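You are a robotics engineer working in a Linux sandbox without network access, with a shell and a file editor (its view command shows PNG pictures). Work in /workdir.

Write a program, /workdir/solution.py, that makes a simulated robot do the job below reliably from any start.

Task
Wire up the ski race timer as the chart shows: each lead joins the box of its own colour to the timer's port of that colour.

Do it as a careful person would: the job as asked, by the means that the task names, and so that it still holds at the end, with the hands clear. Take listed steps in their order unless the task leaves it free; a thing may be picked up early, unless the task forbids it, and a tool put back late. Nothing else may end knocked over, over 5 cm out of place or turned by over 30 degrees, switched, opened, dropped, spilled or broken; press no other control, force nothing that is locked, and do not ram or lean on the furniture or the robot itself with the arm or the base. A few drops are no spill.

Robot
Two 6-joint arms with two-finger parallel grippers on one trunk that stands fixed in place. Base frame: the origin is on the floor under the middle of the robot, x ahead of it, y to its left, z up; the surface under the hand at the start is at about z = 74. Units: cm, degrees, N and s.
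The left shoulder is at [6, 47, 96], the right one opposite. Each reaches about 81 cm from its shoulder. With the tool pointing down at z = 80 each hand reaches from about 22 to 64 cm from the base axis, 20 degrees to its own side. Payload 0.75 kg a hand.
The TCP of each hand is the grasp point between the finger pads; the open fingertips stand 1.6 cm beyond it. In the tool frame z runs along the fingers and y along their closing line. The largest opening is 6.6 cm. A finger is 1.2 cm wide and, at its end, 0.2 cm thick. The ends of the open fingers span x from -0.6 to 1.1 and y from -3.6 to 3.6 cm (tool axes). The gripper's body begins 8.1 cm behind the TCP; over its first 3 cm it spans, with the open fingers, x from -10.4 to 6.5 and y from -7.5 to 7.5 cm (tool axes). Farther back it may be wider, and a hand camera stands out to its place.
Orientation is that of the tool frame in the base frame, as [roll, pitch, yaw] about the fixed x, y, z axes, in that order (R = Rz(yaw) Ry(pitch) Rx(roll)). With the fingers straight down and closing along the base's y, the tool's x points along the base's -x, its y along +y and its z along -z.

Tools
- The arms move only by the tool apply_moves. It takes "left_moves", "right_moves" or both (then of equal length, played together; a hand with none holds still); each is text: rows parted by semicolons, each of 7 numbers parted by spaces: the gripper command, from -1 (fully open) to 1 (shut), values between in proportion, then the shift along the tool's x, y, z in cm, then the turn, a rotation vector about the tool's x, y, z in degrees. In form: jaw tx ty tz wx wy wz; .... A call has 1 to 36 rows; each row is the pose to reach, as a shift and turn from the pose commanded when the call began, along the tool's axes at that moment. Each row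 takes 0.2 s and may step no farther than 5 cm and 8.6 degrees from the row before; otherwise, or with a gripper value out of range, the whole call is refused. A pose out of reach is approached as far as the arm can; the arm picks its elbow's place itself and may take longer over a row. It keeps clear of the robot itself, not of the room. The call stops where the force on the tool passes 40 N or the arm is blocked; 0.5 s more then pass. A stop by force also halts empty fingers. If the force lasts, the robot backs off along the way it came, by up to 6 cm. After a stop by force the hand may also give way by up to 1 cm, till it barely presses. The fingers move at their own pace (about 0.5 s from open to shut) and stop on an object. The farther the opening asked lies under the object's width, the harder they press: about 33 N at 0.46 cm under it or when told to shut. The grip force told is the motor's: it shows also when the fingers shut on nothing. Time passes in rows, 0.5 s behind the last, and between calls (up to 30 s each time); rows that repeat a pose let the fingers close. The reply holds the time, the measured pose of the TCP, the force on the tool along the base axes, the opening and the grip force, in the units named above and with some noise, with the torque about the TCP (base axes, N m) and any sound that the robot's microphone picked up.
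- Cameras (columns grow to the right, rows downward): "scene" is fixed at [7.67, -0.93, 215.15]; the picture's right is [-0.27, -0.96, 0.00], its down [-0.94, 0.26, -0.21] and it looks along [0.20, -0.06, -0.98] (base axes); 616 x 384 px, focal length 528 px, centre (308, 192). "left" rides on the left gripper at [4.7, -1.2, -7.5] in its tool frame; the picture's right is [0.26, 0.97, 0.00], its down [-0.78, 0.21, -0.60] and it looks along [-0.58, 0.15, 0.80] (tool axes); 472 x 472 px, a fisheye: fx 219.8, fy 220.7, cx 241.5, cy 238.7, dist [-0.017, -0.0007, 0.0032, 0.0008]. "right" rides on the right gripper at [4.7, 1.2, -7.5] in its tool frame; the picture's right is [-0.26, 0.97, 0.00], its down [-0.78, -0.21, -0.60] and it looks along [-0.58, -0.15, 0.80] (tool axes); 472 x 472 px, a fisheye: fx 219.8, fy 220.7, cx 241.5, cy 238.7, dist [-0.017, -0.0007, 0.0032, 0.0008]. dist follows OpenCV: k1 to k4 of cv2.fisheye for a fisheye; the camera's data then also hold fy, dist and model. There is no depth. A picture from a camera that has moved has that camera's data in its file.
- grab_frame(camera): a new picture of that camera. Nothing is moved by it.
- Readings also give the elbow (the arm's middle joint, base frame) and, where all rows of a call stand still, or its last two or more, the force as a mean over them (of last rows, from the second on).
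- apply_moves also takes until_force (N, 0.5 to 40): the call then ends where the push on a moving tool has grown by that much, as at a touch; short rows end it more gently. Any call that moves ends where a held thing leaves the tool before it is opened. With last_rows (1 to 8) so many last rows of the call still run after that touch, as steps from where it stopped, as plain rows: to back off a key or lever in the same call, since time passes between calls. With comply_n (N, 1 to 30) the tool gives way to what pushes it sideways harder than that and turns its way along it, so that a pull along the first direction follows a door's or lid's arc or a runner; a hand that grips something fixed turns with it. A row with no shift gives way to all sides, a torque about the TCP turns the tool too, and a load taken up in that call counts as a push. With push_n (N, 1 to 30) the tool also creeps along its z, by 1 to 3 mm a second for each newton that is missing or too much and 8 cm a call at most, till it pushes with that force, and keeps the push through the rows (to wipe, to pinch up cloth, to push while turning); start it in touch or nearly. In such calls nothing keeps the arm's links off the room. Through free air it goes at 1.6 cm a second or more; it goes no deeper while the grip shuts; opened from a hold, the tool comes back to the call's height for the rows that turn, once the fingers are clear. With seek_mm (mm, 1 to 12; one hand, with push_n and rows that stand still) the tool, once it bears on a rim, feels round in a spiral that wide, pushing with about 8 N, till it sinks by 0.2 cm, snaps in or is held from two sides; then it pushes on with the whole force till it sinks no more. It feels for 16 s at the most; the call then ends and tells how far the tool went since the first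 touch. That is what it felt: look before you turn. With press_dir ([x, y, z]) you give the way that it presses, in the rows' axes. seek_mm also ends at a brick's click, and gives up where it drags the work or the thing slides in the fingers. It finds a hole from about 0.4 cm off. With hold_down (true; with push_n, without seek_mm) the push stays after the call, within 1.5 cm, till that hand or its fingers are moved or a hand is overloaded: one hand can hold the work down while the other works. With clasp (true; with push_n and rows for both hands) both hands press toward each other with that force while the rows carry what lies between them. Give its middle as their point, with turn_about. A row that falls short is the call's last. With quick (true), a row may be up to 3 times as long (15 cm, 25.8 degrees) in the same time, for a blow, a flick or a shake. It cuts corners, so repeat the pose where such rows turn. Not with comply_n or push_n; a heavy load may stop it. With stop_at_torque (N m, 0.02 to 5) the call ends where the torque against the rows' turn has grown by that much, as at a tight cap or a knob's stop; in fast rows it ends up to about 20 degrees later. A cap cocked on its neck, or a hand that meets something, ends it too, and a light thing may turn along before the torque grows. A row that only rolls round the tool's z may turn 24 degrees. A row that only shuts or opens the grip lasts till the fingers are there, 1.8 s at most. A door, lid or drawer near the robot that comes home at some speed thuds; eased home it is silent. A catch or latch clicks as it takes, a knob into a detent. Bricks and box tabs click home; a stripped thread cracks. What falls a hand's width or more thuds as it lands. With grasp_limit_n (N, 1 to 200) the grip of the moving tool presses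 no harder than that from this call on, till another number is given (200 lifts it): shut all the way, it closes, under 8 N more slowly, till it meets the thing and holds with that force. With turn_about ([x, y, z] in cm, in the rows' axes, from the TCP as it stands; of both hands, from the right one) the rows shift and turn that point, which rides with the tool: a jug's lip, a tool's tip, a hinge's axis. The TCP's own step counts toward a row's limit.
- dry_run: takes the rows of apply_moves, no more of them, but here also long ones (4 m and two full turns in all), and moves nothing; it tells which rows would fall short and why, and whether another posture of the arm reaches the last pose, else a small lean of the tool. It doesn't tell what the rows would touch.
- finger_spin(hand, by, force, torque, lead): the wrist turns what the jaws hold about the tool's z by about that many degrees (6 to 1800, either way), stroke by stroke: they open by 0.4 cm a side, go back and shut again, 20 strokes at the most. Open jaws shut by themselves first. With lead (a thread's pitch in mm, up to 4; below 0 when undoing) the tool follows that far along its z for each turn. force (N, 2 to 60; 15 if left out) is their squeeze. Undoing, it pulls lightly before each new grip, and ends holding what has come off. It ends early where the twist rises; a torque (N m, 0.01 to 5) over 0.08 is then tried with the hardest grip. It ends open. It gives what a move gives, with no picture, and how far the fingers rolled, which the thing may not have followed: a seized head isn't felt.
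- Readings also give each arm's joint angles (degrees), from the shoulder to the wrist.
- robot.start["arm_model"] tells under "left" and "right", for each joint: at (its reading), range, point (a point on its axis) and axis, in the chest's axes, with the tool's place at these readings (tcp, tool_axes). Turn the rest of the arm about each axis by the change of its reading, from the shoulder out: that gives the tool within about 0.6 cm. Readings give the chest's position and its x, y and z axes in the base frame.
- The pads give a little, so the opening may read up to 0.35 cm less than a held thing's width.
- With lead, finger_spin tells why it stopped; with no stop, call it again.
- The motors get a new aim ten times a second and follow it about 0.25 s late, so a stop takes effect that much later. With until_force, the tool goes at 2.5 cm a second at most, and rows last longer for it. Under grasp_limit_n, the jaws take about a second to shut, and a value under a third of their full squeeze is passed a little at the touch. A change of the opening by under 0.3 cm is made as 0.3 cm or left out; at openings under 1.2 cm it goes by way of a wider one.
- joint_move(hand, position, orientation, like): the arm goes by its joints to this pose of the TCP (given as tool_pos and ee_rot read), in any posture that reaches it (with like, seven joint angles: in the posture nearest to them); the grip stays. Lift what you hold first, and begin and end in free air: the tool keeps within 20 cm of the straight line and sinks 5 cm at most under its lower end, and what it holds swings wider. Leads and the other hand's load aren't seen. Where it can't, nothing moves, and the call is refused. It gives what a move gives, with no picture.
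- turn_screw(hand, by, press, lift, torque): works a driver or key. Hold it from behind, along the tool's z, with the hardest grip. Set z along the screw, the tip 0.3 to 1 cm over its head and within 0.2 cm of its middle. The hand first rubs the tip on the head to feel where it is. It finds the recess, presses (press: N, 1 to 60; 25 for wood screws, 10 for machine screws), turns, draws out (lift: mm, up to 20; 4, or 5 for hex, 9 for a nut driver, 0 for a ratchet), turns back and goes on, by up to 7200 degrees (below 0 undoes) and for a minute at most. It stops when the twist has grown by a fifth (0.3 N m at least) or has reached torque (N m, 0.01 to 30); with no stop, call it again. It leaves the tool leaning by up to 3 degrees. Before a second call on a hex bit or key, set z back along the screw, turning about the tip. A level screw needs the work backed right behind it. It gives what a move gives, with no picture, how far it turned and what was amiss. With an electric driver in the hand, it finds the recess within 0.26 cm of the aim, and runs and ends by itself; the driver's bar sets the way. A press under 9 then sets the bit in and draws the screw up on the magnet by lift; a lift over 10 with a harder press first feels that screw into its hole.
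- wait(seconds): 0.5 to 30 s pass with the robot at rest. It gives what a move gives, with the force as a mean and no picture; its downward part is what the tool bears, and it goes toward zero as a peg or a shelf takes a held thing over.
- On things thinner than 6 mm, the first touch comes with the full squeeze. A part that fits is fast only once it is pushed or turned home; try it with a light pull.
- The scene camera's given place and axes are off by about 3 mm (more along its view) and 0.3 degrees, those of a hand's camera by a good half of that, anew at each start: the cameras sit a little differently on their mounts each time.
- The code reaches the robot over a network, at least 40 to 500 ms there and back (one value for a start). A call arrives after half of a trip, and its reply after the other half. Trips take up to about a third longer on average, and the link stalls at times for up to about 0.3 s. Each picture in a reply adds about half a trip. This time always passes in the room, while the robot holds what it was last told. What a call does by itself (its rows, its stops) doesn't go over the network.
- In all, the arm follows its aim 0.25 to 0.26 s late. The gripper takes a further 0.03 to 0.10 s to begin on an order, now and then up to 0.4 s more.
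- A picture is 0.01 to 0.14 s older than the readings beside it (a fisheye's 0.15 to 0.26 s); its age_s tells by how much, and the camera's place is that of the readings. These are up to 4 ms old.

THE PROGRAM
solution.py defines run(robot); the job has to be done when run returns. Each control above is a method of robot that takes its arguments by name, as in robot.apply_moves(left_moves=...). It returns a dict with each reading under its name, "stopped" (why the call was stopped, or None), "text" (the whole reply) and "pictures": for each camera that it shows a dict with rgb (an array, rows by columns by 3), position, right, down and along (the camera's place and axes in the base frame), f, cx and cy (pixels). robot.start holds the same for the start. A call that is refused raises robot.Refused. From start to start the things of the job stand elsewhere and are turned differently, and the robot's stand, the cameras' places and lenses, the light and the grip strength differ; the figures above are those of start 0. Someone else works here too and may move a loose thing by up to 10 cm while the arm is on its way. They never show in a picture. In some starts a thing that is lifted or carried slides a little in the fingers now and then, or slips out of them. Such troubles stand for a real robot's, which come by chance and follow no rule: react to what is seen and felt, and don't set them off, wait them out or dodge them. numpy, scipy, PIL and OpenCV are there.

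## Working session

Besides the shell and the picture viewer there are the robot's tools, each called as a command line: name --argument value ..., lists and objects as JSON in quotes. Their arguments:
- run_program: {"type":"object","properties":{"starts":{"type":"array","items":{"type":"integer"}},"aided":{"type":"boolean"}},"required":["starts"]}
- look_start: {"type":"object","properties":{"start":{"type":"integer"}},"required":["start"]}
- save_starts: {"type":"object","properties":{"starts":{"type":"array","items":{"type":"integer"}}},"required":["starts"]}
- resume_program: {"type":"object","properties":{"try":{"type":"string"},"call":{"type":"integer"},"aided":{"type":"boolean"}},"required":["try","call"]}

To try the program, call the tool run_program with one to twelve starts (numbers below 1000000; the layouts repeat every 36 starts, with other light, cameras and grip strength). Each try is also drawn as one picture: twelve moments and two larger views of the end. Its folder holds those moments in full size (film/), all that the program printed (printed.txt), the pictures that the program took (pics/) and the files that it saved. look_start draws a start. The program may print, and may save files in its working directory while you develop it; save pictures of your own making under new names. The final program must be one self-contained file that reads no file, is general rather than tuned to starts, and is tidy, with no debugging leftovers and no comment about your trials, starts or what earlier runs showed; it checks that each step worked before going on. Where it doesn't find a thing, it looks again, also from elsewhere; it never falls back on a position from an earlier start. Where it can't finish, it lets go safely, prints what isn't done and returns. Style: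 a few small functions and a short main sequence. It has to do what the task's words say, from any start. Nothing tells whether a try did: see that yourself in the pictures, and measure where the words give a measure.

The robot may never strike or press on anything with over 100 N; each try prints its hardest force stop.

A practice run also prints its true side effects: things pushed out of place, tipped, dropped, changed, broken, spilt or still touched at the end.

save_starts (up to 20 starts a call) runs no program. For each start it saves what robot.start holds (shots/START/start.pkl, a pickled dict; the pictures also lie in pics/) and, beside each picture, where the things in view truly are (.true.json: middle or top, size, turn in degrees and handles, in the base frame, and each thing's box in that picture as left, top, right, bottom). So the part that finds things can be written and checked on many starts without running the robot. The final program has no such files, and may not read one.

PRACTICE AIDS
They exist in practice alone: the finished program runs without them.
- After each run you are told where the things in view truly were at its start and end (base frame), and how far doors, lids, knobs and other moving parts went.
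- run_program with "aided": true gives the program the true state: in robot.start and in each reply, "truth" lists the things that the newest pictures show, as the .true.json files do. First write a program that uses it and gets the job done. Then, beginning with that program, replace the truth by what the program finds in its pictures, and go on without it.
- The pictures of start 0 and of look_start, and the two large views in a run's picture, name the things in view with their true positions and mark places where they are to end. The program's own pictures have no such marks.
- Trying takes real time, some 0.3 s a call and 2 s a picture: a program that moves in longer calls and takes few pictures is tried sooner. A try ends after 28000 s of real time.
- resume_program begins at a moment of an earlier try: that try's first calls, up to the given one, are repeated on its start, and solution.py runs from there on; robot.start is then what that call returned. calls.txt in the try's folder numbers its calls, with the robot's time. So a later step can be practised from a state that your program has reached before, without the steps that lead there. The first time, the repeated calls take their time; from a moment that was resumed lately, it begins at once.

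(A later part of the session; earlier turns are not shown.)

View /workdir/v/m6.png

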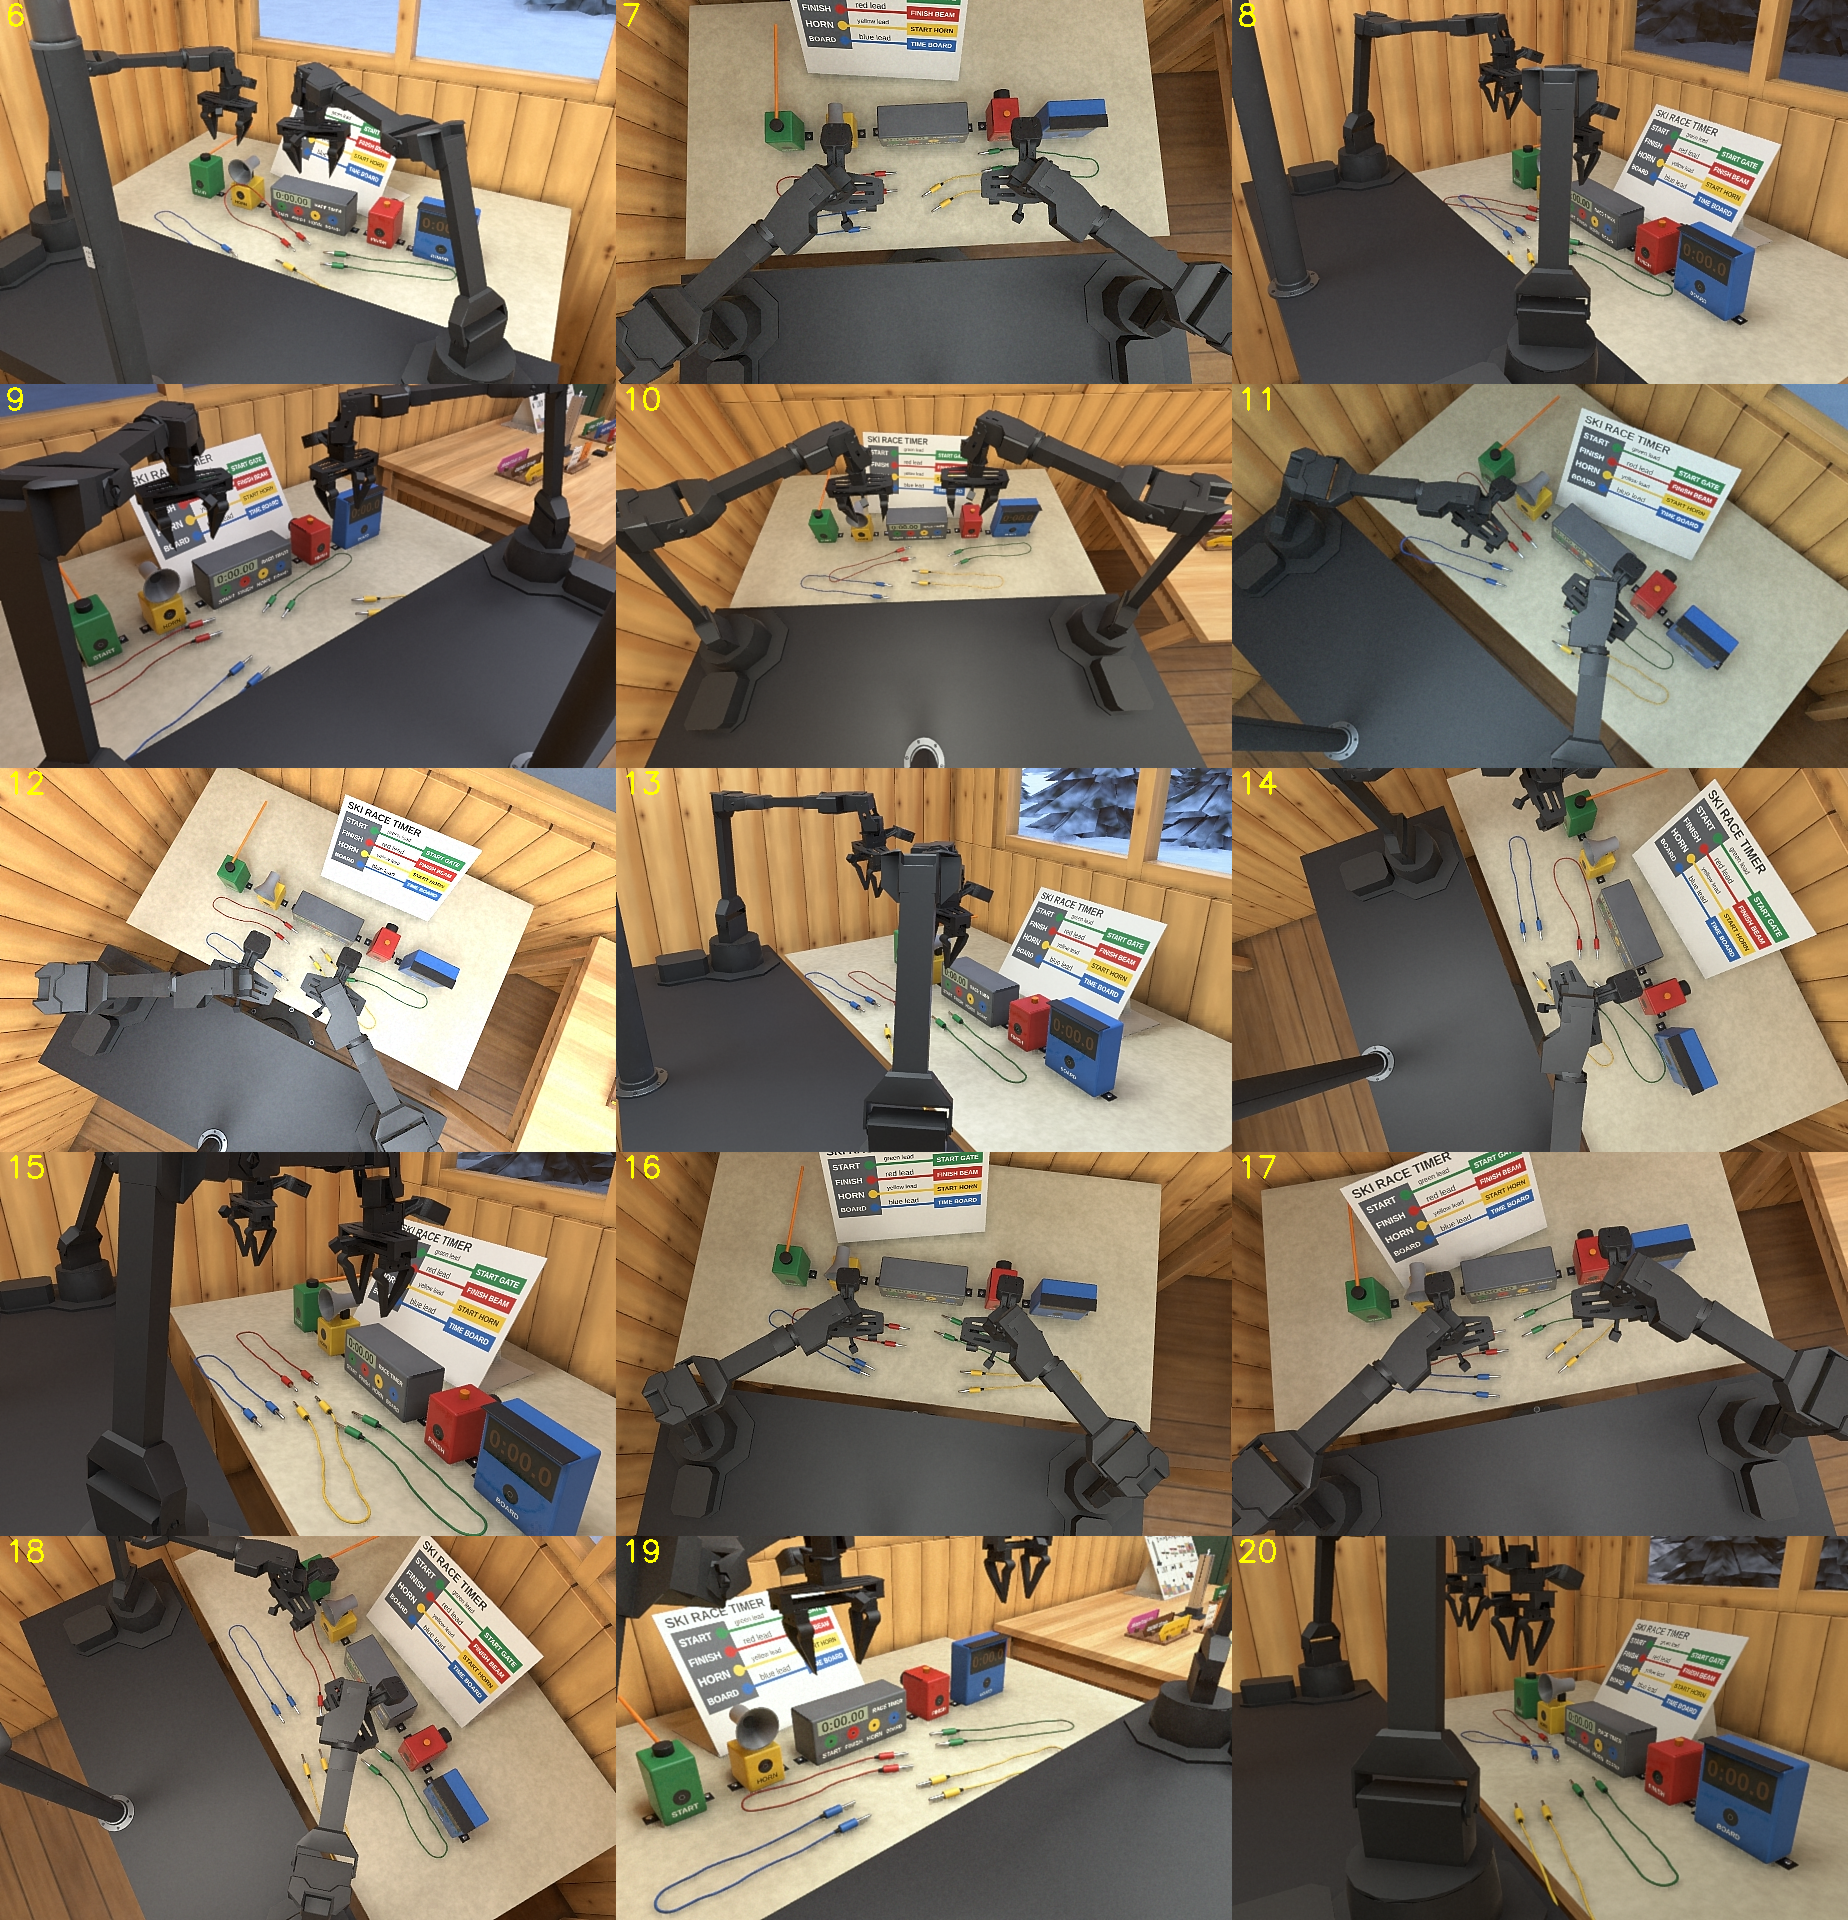

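View /workdir/v/m21.png

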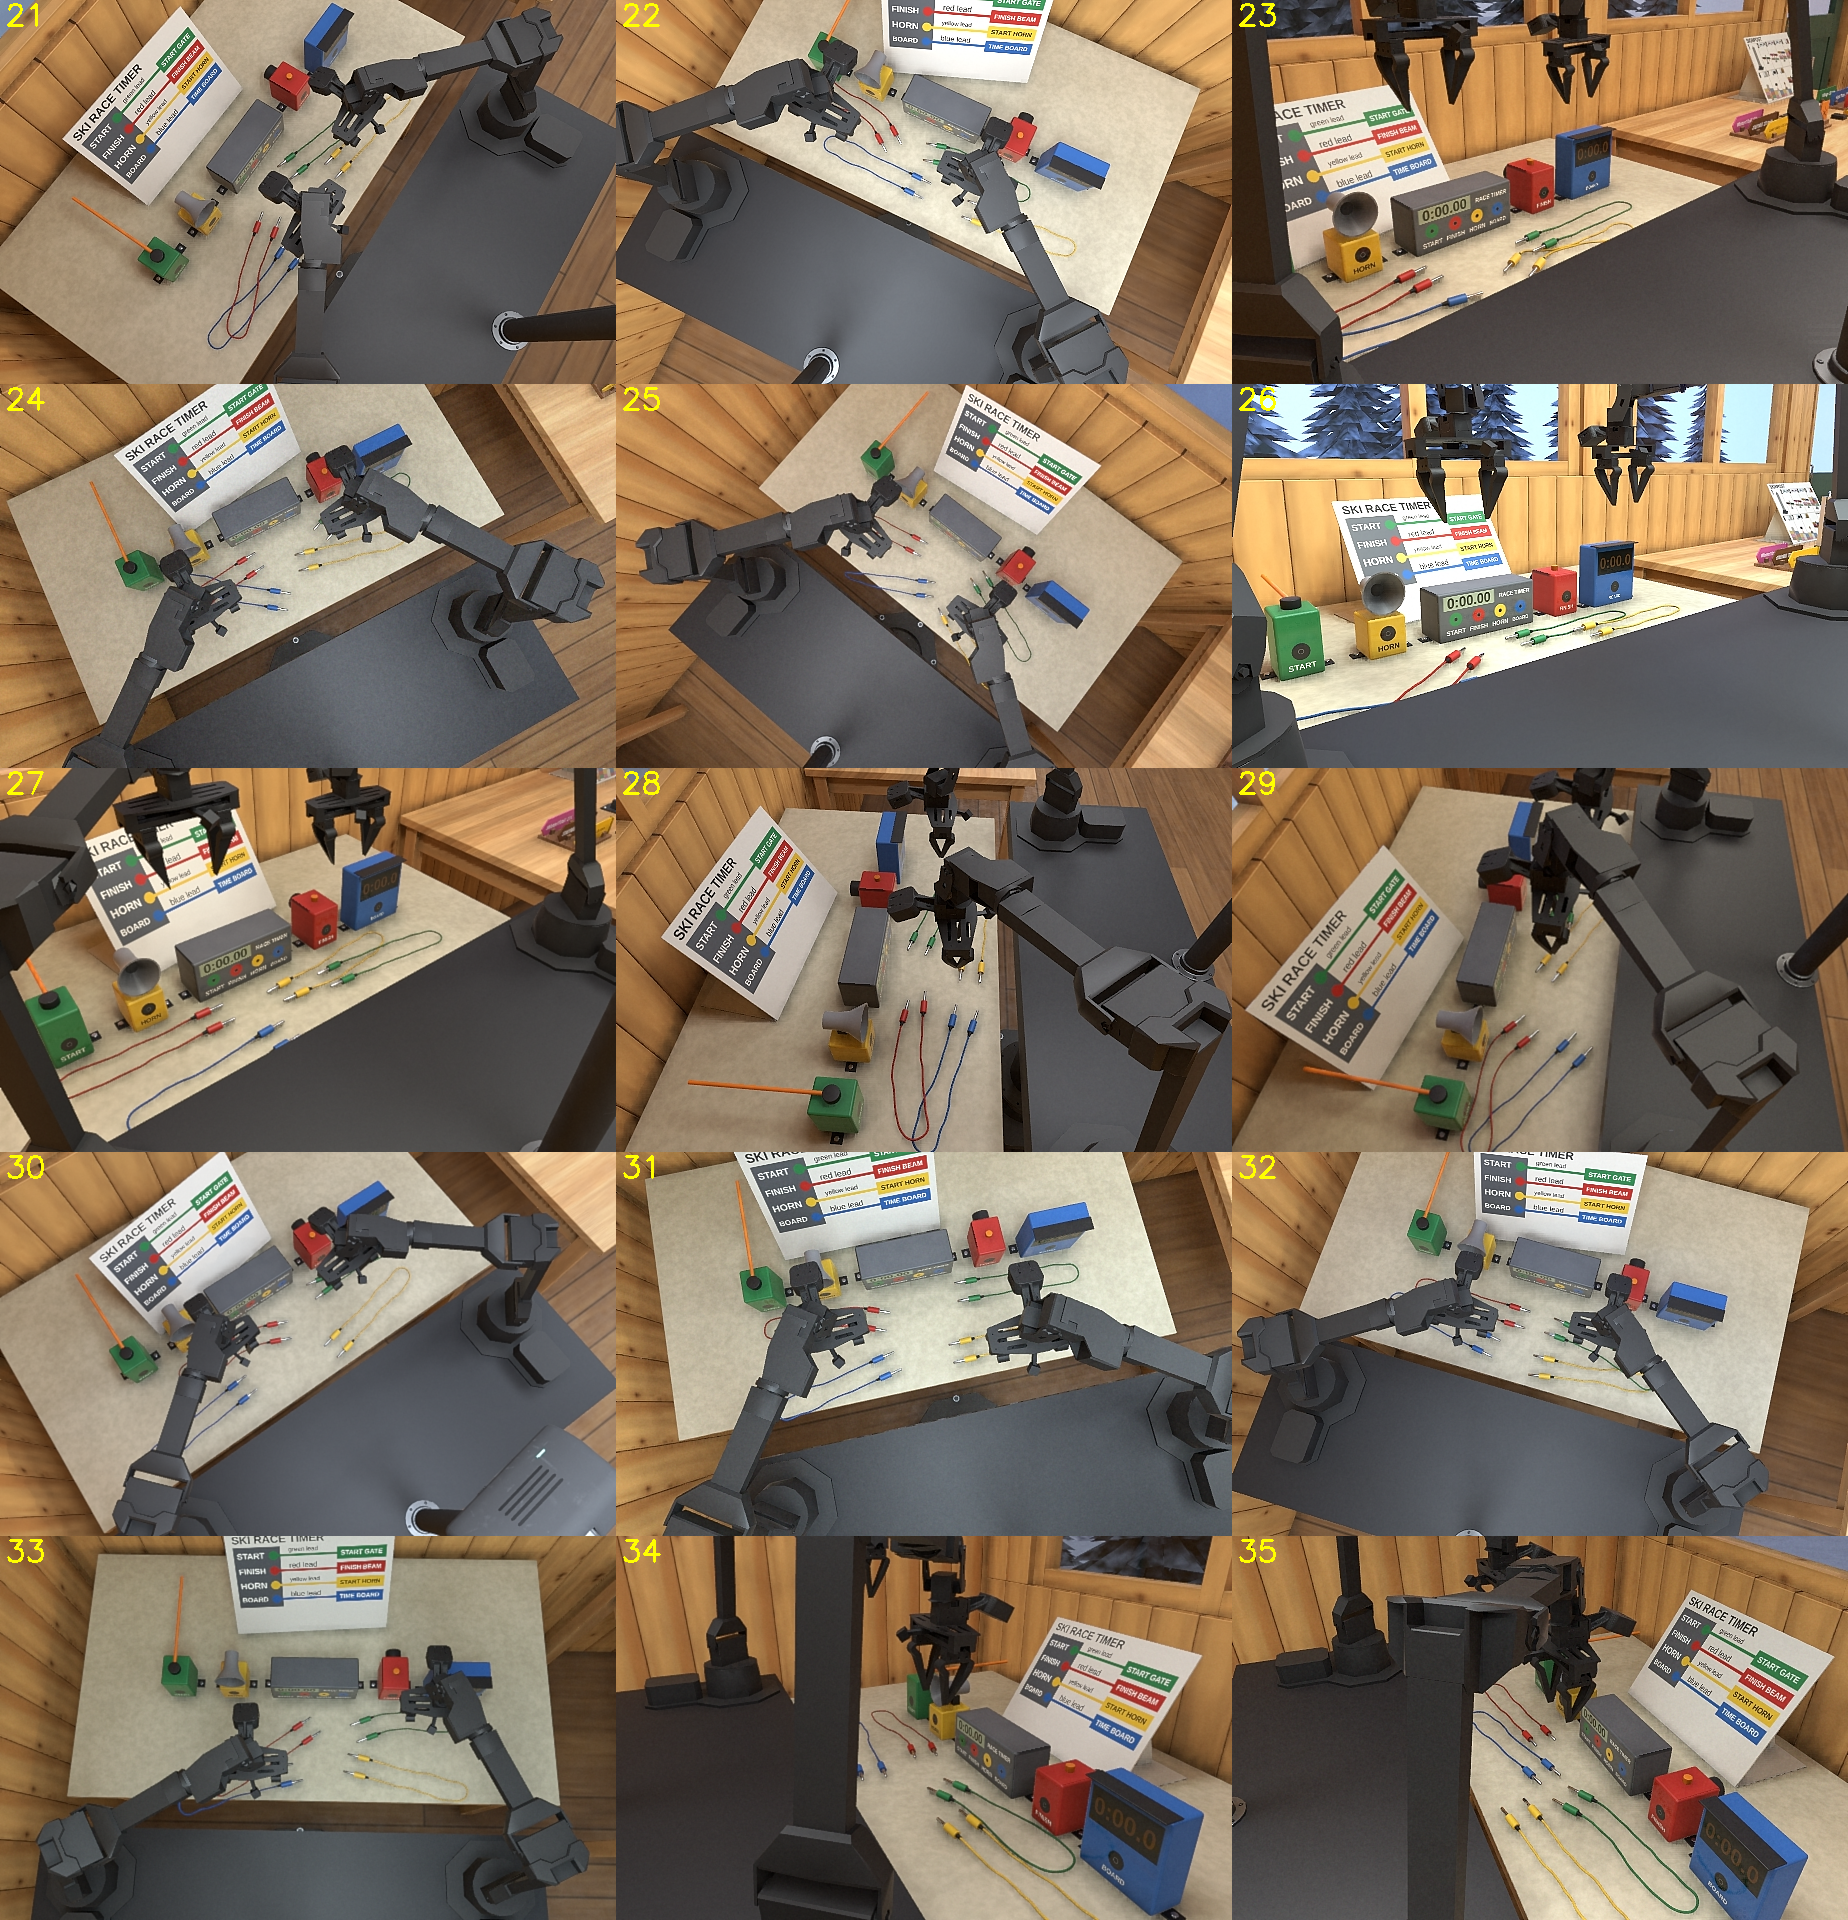

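```bash
cd /workdir; cat > solution.py <<'E'
import numpy as np, pickle, time
from scipy.spatial.transform import Rotation as Rot

def pose(r,h):
    return np.array(r[h+'_tool_pos']), Rot.from_euler('xyz', r[h+'_ee_rot'], degrees=True).as_matrix()
def ori(yaw,pitch,roll=0):
    return Rot.from_euler('ZXY',[yaw,roll,-pitch],degrees=True).as_matrix()@np.diag([-1.,1,-1])
LOG=[]
def run(robot):
    st={'r':robot.start}
    print([a for a in dir(robot) if not a.startswith('_')])
    def go(h,p,R,jaw=-1,hold=2,**kw):
        p0,R0=pose(st['r'],h)
        d=R0.T@(np.array(p)-p0); w=Rot.from_matrix(R0.T@R).as_rotvec(degrees=True)
        n=int(max(np.linalg.norm(d)/3,np.linalg.norm(w)/7))+1
        rows=[np.r_[jaw,d*k/n,w*k/n] for k in list(range(1,n+1))+[n]*hold]
        t=time.time()
        r=getattr(robot,'apply_moves')(**{h+'_moves':';'.join(' '.join(f'{v:.3f}' for v in row) for row in rows)},**kw)
        st['r']=r
        p1,R1=pose(r,h)
        print('go',h,np.round(p,1),'err',np.round(p1-p,2),np.round(Rot.from_matrix(R1@R.T).as_rotvec(degrees=True),1),r['stopped'],list(r['pictures']),r[h+'_contact_force'],r['time_s'],round(time.time()-t,2))
        return r
    def snap(c):
        t=time.time()
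        r=robot.grab_frame(camera=c)
        print('snap',list(r.keys()),round(time.time()-t,2))
        LOG.append((c,st['r'],r))
        return r
    r=go('left',[35,25,95],ori(0,30)); print(r['text']); print(r.keys())
    r=snap('left'); print(r['text'])
    go('right',[30,-35,100],ori(0,30)); snap('right')
    for y in (32,18,6):
        go('left',[40,y,86],ori(0,30)); snap('left')
        go('left',[42,y,80],ori(0,30)); snap('left')
        go('left',[42,y,80],ori(0,30),jaw=0.55,hold=4); snap('left')
        go('left',[40,y,86],ori(0,30))
    go('left',[30,30,100],ori(0,30))
    for y in (-32,-18,-6):
        go('right',[40,y,86],ori(0,30)); snap('right')
        go('right',[42,y,80],ori(0,30)); snap('right')
        snap('scene')
        go('right',[40,y,86],ori(0,30))
    pickle.dump(LOG,open('log.pkl','wb'))
E
```

```text
(no output)
```

run_program --starts '[2]' --aided true

```text
start 2: the program ran to its end; ended at 59 s after 44 calls; force stops 0; side effects: none; picture: runs/004_start2/film.png
truly, at the start (base frame, cm): green lead middle [42.6, -25.6, 74.4]; green jack plug middle [37.0, -10.2, 74.7], turned 16.0 degrees; green jack plug middle [41.6, -8.8, 74.7], turned 17.0 degrees; red lead middle [38.2, 18.3, 74.3]; red jack plug middle [36.2, 1.4, 74.7], turned -178.0 degrees; red jack plug middle [41.0, 1.6, 74.7], turned 2.0 degrees; yellow lead middle [40.9, -36.5, 74.3]; yellow jack plug middle [38.2, -19.7, 74.7], turned -179.0 degrees; yellow jack plug middle [43.0, -19.6, 74.7], turned -179.0 degrees; blue lead middle [31.2, 24.3, 74.3]; blue jack plug middle [25.9, 8.2, 74.7], turned -11.0 degrees; blue jack plug middle [30.6, 7.3, 74.7], turned -11.0 degrees
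truly, at the end (base frame, cm): green lead middle [42.6, -25.6, 74.4]; green jack plug middle [37.0, -10.2, 74.7], turned 16.0 degrees; green jack plug middle [41.6, -8.8, 74.7], turned 17.0 degrees; red lead middle [38.2, 18.3, 74.3]; red jack plug middle [36.2, 1.4, 74.7], turned -178.0 degrees; red jack plug middle [41.0, 1.6, 74.7], turned 2.0 degrees; yellow lead middle [40.9, -36.5, 74.3]; yellow jack plug middle [38.2, -19.7, 74.7], turned -179.0 degrees; yellow jack plug middle [43.0, -19.6, 74.7], turned -179.0 degrees; blue lead middle [31.2, 24.3, 74.3]; blue jack plug middle [30.6, 7.3, 74.7], turned -11.0 degrees; wiring chart middle [73.1, 6.7, 87.3], turned -92.0 degrees
ctures'] 0.85
go left [42 18 80] err [-0.17 -0.06  0.  ] [ 0.5 -0.1  0.2] None [] [-4.4, 5.9, 4.5] 20.1 1.16
snap ['stopped', 'text', 'taken', 'truth', 'pictures'] 0.78
go left [42 18 80] err [ 0.06 -0.13  0.04] [-0.3 -0.1  0.3] None [] [-3.5, 3.1, 3.3] 22.4 1.09
snap ['stopped', 'text', 'taken', 'truth', 'pictures'] 0.76
go left [40 18 86] err [ 0.19  0.21 -1.21] [ 0.7  0.9 -0. ] None [] [5.1, -5.2, -4.3] 24.7 1.08
go left [40  6 86] err [-0.23  0.24  1.28] [-0.5 -0.8  0.1] None [] [-4.1, 7.9, -0.3] 26.9 1.37
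snap ['stopped', 'text', 'taken', 'truth', 'pictures'] 0.74
go left [42  6 80] err [-0.2  -0.2   0.06] [ 0.2  0.2 -0.1] None [] [-4.4, 6.1, 3.6] 29.2 1.05
snap ['stopped', 'text', 'taken', 'truth', 'pictures'] 0.74
go left [42  6 80] err [ 0.08 -0.24  0.14] [-0.2 -0.4 -0.1] None [] [-1.7, 1.2, 1.8] 31.5 1.04
snap ['stopped', 'text', 'taken', 'truth', 'pictures'] 0.83
go left [40  6 86] err [ 0.31  0.35 -1.81] [1.1 0.9 0.2] None [] [5.6, -7.3, -4.2] 33.8 1.09
go left [ 30  30 100] err [ 0.09 -0.16  0.6 ] [-1.1 -0.5 -0.6] None [] [4.8, -6.1, 0.2] 37.2 1.86
go right [ 40 -32  86] err [-0.27 -0.1   0.28] [-0.  -0.1 -0. ] None [] [-5.2, -2.3, 1.6] 39.7 1.49
snap ['stopped', 'text', 'taken', 'truth', 'pictures'] 0.75
go right [ 42 -32  80] err [0.11 0.07 0.08] [ 0.1 -0.2 -0. ] None [] [-4.2, -1.6, 3.7] 42.0 1.07
snap ['stopped', 'text', 'taken', 'truth', 'pictures'] 0.72
snap ['stopped', 'text', 'taken', 'truth', 'pictures'] 0.59
go right [ 40 -32  86] err [ 0.21 -0.02 -0.73] [-0.3  0.9 -0.3] None [] [5.8, 2.4, -5.5] 44.7 1.09
go right [ 40 -18  86] err [-0.05 -0.23  0.77] [ 0.2 -0.7  0.4] None [] [-4.1, -6.3, 0.2] 47.0 1.21
snap ['stopped', 'text', 'taken', 'truth', 'pictures'] 0.73
go right [ 42 -18  80] err [-0.18  0.18  0.05] [-0.3 -0.2  0.2] None [] [-4.5, -4.0, 2.5] 49.3 1.08
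snap ['stopped', 'text', 'taken', 'truth', 'pictures'] 0.82
snap ['stopped', 'text', 'taken', 'truth', 'pictures'] 0.58
go right [ 40 -18  86] err [ 0.41 -0.02 -1.18] [-0.6  0.7 -0.5] None [] [5.4, 5.8, -4.0] 52.0 1.08
go right [40 -6 86] err [-0.34 -0.26  1.22] [ 0.5 -0.6  0.1] None [] [-4.2, -8.7, -0.6] 54.2 1.23
snap ['stopped', 'text', 'taken', 'truth', 'pictures'] 0.75
go right [42 -6 80] err [-0.32  0.39 -0.09] [0.  0.  0.2] None [] [-5.3, -6.3, 3.4] 56.5 1.08
snap ['stopped', 'text', 'taken', 'truth', 'pictures'] 0.93
snap ['stopped', 'text', 'taken', 'truth', 'pictures'] 0.66
go right [40 -6 86] err [ 0.41 -0.41 -1.75] [-1.   0.8 -0.3] None [] [2.9, 5.6, -3.7] 59.3 1.11
```

```bash
cd /workdir; ls runs/004_start2 runs/004_start2/pics; head -60 runs/004_start2/printed.txt | cut -c1-700; head -20 runs/004_start2/calls.txt | cut -c1-200
```

```text
runs/004_start2:
calls.txt
film
film.png
log.pkl
pics
printed.txt
solution.py

runs/004_start2/pics:
000_left.json
000_left.png
000_right.json
000_right.png
000_scene.json
000_scene.png
002_left.json
002_left.png
005_right.json
005_right.png
007_left.json
007_left.png
010_left.json
010_left.png
012_left.json
012_left.png
016_left.json
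016_left.png
018_left.json
018_left.png
020_left.json
020_left.png
024_left.json
024_left.png
026_left.json
026_left.png
029_left.json
029_left.png
034_right.json
034_right.png
036_right.json
036_right.png
038_scene.json
038_scene.png
041_right.json
041_right.png
044_right.json
044_right.png
045_scene.json
045_scene.png
048_right.json
048_right.png
051_right.json
051_right.png
052_scene.json
052_scene.png
['Refused', 'start']
go left [35 25 95] err [-0.09 -0.32 -0.35] [ 0.4  0.7 -0.2] None [] [4.9, -6.9, 0.3] 2.5 1.44
time_s: 2.5
left_tool_pos: [34.91, 24.68, 94.65]
left_ee_rot: [179.6, 29.3, 179.6]
left_contact_force: [4.9, -6.9, 0.3]
left_mean force: [4.87, -6.35, -0.74]
left_torque: [0.16, 0.12, 0.14]
left_width: 6.6
left_grip_force: 0.0
left_joint angles: [49.5, -5.4, 0.0, 124.0, -31.3, 46.1, 68.1]
left_elbow: [8.0, 44.61, 126.39]
right_tool_pos: [27.04, -10.4, 106.16]
right_ee_rot: [-179.5, -0.5, -179.9]
right_contact_force: [-0.6, -2.4, -1.4]
right_mean force: [-2.01, -2.44, -2.52]
right_torque: [0.06, -0.11, 0.0]
right_width: 6.6
right_grip_force: 0.0
right_joint angles: [60.0, 13.0, 0.0, 72.8, 0.2, 94.9, 59.8]
right_elbow: [12.29, -36.09, 123.91]
left joints allow a turn about the tool's z of: [240.0, -100.0]
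chest position: [-0.0, 0.01, 96.01]
chest axes: [[1.0, 0.0, 0.0], [0.0, 1.0, 0.0], [0.0, 0.0, 1.0]]
dict_keys(['stopped', 'text', 'time_s', 'left_tool_pos', 'left_ee_rot', 'left_contact_force', 'left_mean force', 'left_torque', 'left_width', 'left_grip_force', 'left_joint angles', 'left_elbow', 'right_tool_pos', 'right_ee_rot', 'right_contact_force', 'right_mean force', 'right_torque', 'right_width', 'right_grip_force', 'right_joint angles', 'right_elbow', "left joints allow a turn about the tool's z of", 'chest position', 'chest axes', 'truth', 'pictures'])
snap ['stopped', 'text', 'taken', 'truth', 'pictures'] 0.95
taken
go right [ 30 -35 100] err [ 0.09  0.13 -0.05] [0.4 0.3 0. ] None [] [4.1, 4.5, 2.2] 6.0 1.7
snap ['stopped', 'text', 'taken', 'truth', 'pictures'] 0.91
go left [40 32 86] err [0.38 0.02 1.1 ] [-1.1 -1.3  0. ] None [] [1.1, -1.3, 3.8] 8.7 1.29
snap ['stopped', 'text', 'taken', 'truth', 'pictures'] 0.95
go left [42 32 80] err [-0.32  0.2  -0.48] [0.3 0.6 0.2] None [] [-5.8, 3.7, 3.1] 11.0 1.05
snap ['stopped', 'text', 'taken', 'truth', 'pictures'] 0.82
go left [42 32 80] err [-0.13  0.13 -0.39] [ 0.3  0.2 -0.3] None [] [-2.2, 1.4, 1.6] 13.3 1.09
snap ['stopped', 'text', 'taken', 'truth', 'pictures'] 0.74
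go left [40 32 86] err [ 0.23 -0.13 -0.34] [-0.   0.6  0.1] None [] [7.0, -3.6, -3.5] 15.6 1.12
go left [40 18 86] err [0.01 0.23 0.7 ] [-0.2 -0.7 -0.2] None [] [-3.6, 5.7, 0.6] 17.8 1.21
snap ['stopped', 'text', 'taken', 'truth', 'pictures'] 0.85
go left [42 18 80] err [-0.17 -0.06  0.  ] [ 0.5 -0.1  0.2] None [] [-4.4, 5.9, 4.5] 20.1 1.16
snap ['stopped', 'text', 'taken', 'truth', 'pictures'] 0.78
go left [42 18 80] err [ 0.06 -0.13  0.04] [-0.3 -0.1  0.3] None [] [-3.5, 3.1, 3.3] 22.4 1.09
snap ['stopped', 'text', 'taken', 'truth', 'pictures'] 0.76
go left [40 18 86] err [ 0.19  0.21 -1.21] [ 0.7  0.9 -0. ] None [] [5.1, -5.2, -4.3] 24.7 1.08
go left [40  6 86] err [-0.23  0.24  1.28] [-0.5 -0.8  0.1] None [] [-4.1, 7.9, -0.3] 26.9 1.37
snap ['stopped', 'text', 'taken', 'truth', 'pictures'] 0.74
go left [42  6 80] err [-0.2  -0.2   0.06] [ 0.2  0.2 -0.1] None [] [-4.4, 6.1, 3.6] 29.2 1.05
snap ['stopped', 'text', 'taken', 'truth', 'pictures'] 0.74
go left [42  6 80] err [ 0.08 -0.24  0.14] [-0.2 -0.4 -0.1] None [] [-1.7, 1.2, 1.8] 31.5 1.04
snap ['stopped', 'text', 'taken', 'truth', 'pictures'] 0.83
go left [40  6 86] err [ 0.31  0.35 -1.81] [1.1 0.9 0.2] None [] [5.6, -7.3, -4.2] 33.8 1.09
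go left [ 30  30 100] err [ 0.09 -0.16  0.6 ] [-1.1 -0.5 -0.6] None [] [4.8, -6.1, 0.2] 37.2 1.86
go right [ 40 -32  86] err [-0.27 -0.1   0.28] [-0.  -0.1 -0. ] None [] [-5.2, -2.3, 1.6] 39.7 1.49
snap ['stopped', 'text', 'taken', 'truth', 'pictures'] 0.75
go right [ 42 -32  80] err [0.11 0.07 0.08] [ 0.1 -0.2 -0. ] None [] [-4.2, -1.6, 3.7] 42.0 1.07
snap ['stopped', 'text', 'taken', 'truth', 'pictures'] 0.72
snap ['stopped', 'text', 'taken', 'truth', 'pictures'] 0.59
go right [ 40 -32  86] err [ 0.21 -0.02 -0.73] [-0.3  0.9 -0.3] None [] [5.8, 2.4, -5.5] 44.7 1.09
go right [ 40 -18  86] err [-0.05 -0.23  0.77] [ 0.2 -0.7  0.4] None [] [-4.1, -6.3, 0.2] 47.0 1.21
snap ['stopped', 'text', 'taken', 'truth', 'pictures'] 0.73
go right [ 42 -18  80] err [-0.18  0.18  0.05] [-0.3 -0.2  0.2] None [] [-4.5, -4.0, 2.5] 49.3 1.08
1 2.5 s apply_moves
2 2.8 s grab_frame
3 6.0 s apply_moves
4 6.3 s grab_frame
5 8.7 s apply_moves
6 9.0 s grab_frame
7 11.0 s apply_moves
8 11.3 s grab_frame
9 13.3 s apply_moves
10 13.6 s grab_frame
11 15.6 s apply_moves
12 17.8 s apply_moves
13 18.1 s grab_frame
14 20.1 s apply_moves
15 20.4 s grab_frame
16 22.4 s apply_moves
17 22.7 s grab_frame
18 24.7 s apply_moves
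19 26.9 s apply_moves
20 27.2 s grab_frame
```

```bash
cd /workdir; cat > show.py <<'E'
import sys, cv2, numpy as np
# show.py out scale cols rot files...
out,sc,cols,rot=sys.argv[1],float(sys.argv[2]),int(sys.argv[3]),int(sys.argv[4])
ims=[]
for f in sys.argv[5:]:
    im=cv2.imread(f)
    if rot and 'scene' not in f: im=im[::-1,::-1].copy()
    im=cv2.resize(im,None,fx=sc,fy=sc,interpolation=cv2.INTER_CUBIC)
    cv2.putText(im,f.split('/')[-1][:-4],(5,20),0,.6,(0,255,255),2)
    ims.append(im)
H=max(i.shape[0] for i in ims);W=max(i.shape[1] for i in ims)
ims=[np.pad(i,((0,H-i.shape[0]),(0,W-i.shape[1]),(0,0))) for i in ims]
while len(ims)%cols: ims.append(ims[0]*0)
cv2.imwrite(out,np.vstack([np.hstack(ims[i:i+cols]) for i in range(0,len(ims),cols)]))
E
P=runs/004_start2/pics; python3 show.py v/a.png 1.3 3 1 $P/002_left.png $P/007_left.png $P/010_left.png $P/012_left.png $P/018_left.png $P/020_left.png $P/024_left.png $P/026_left.png $P/029_left.png;  python3 show.py v/b.png 1.3 3 1 $P/005_right.png $P/034_right.png $P/036_right.png $P/041_right.png $P/044_right.png $P/051_right.png
```

```text
(no output)
```

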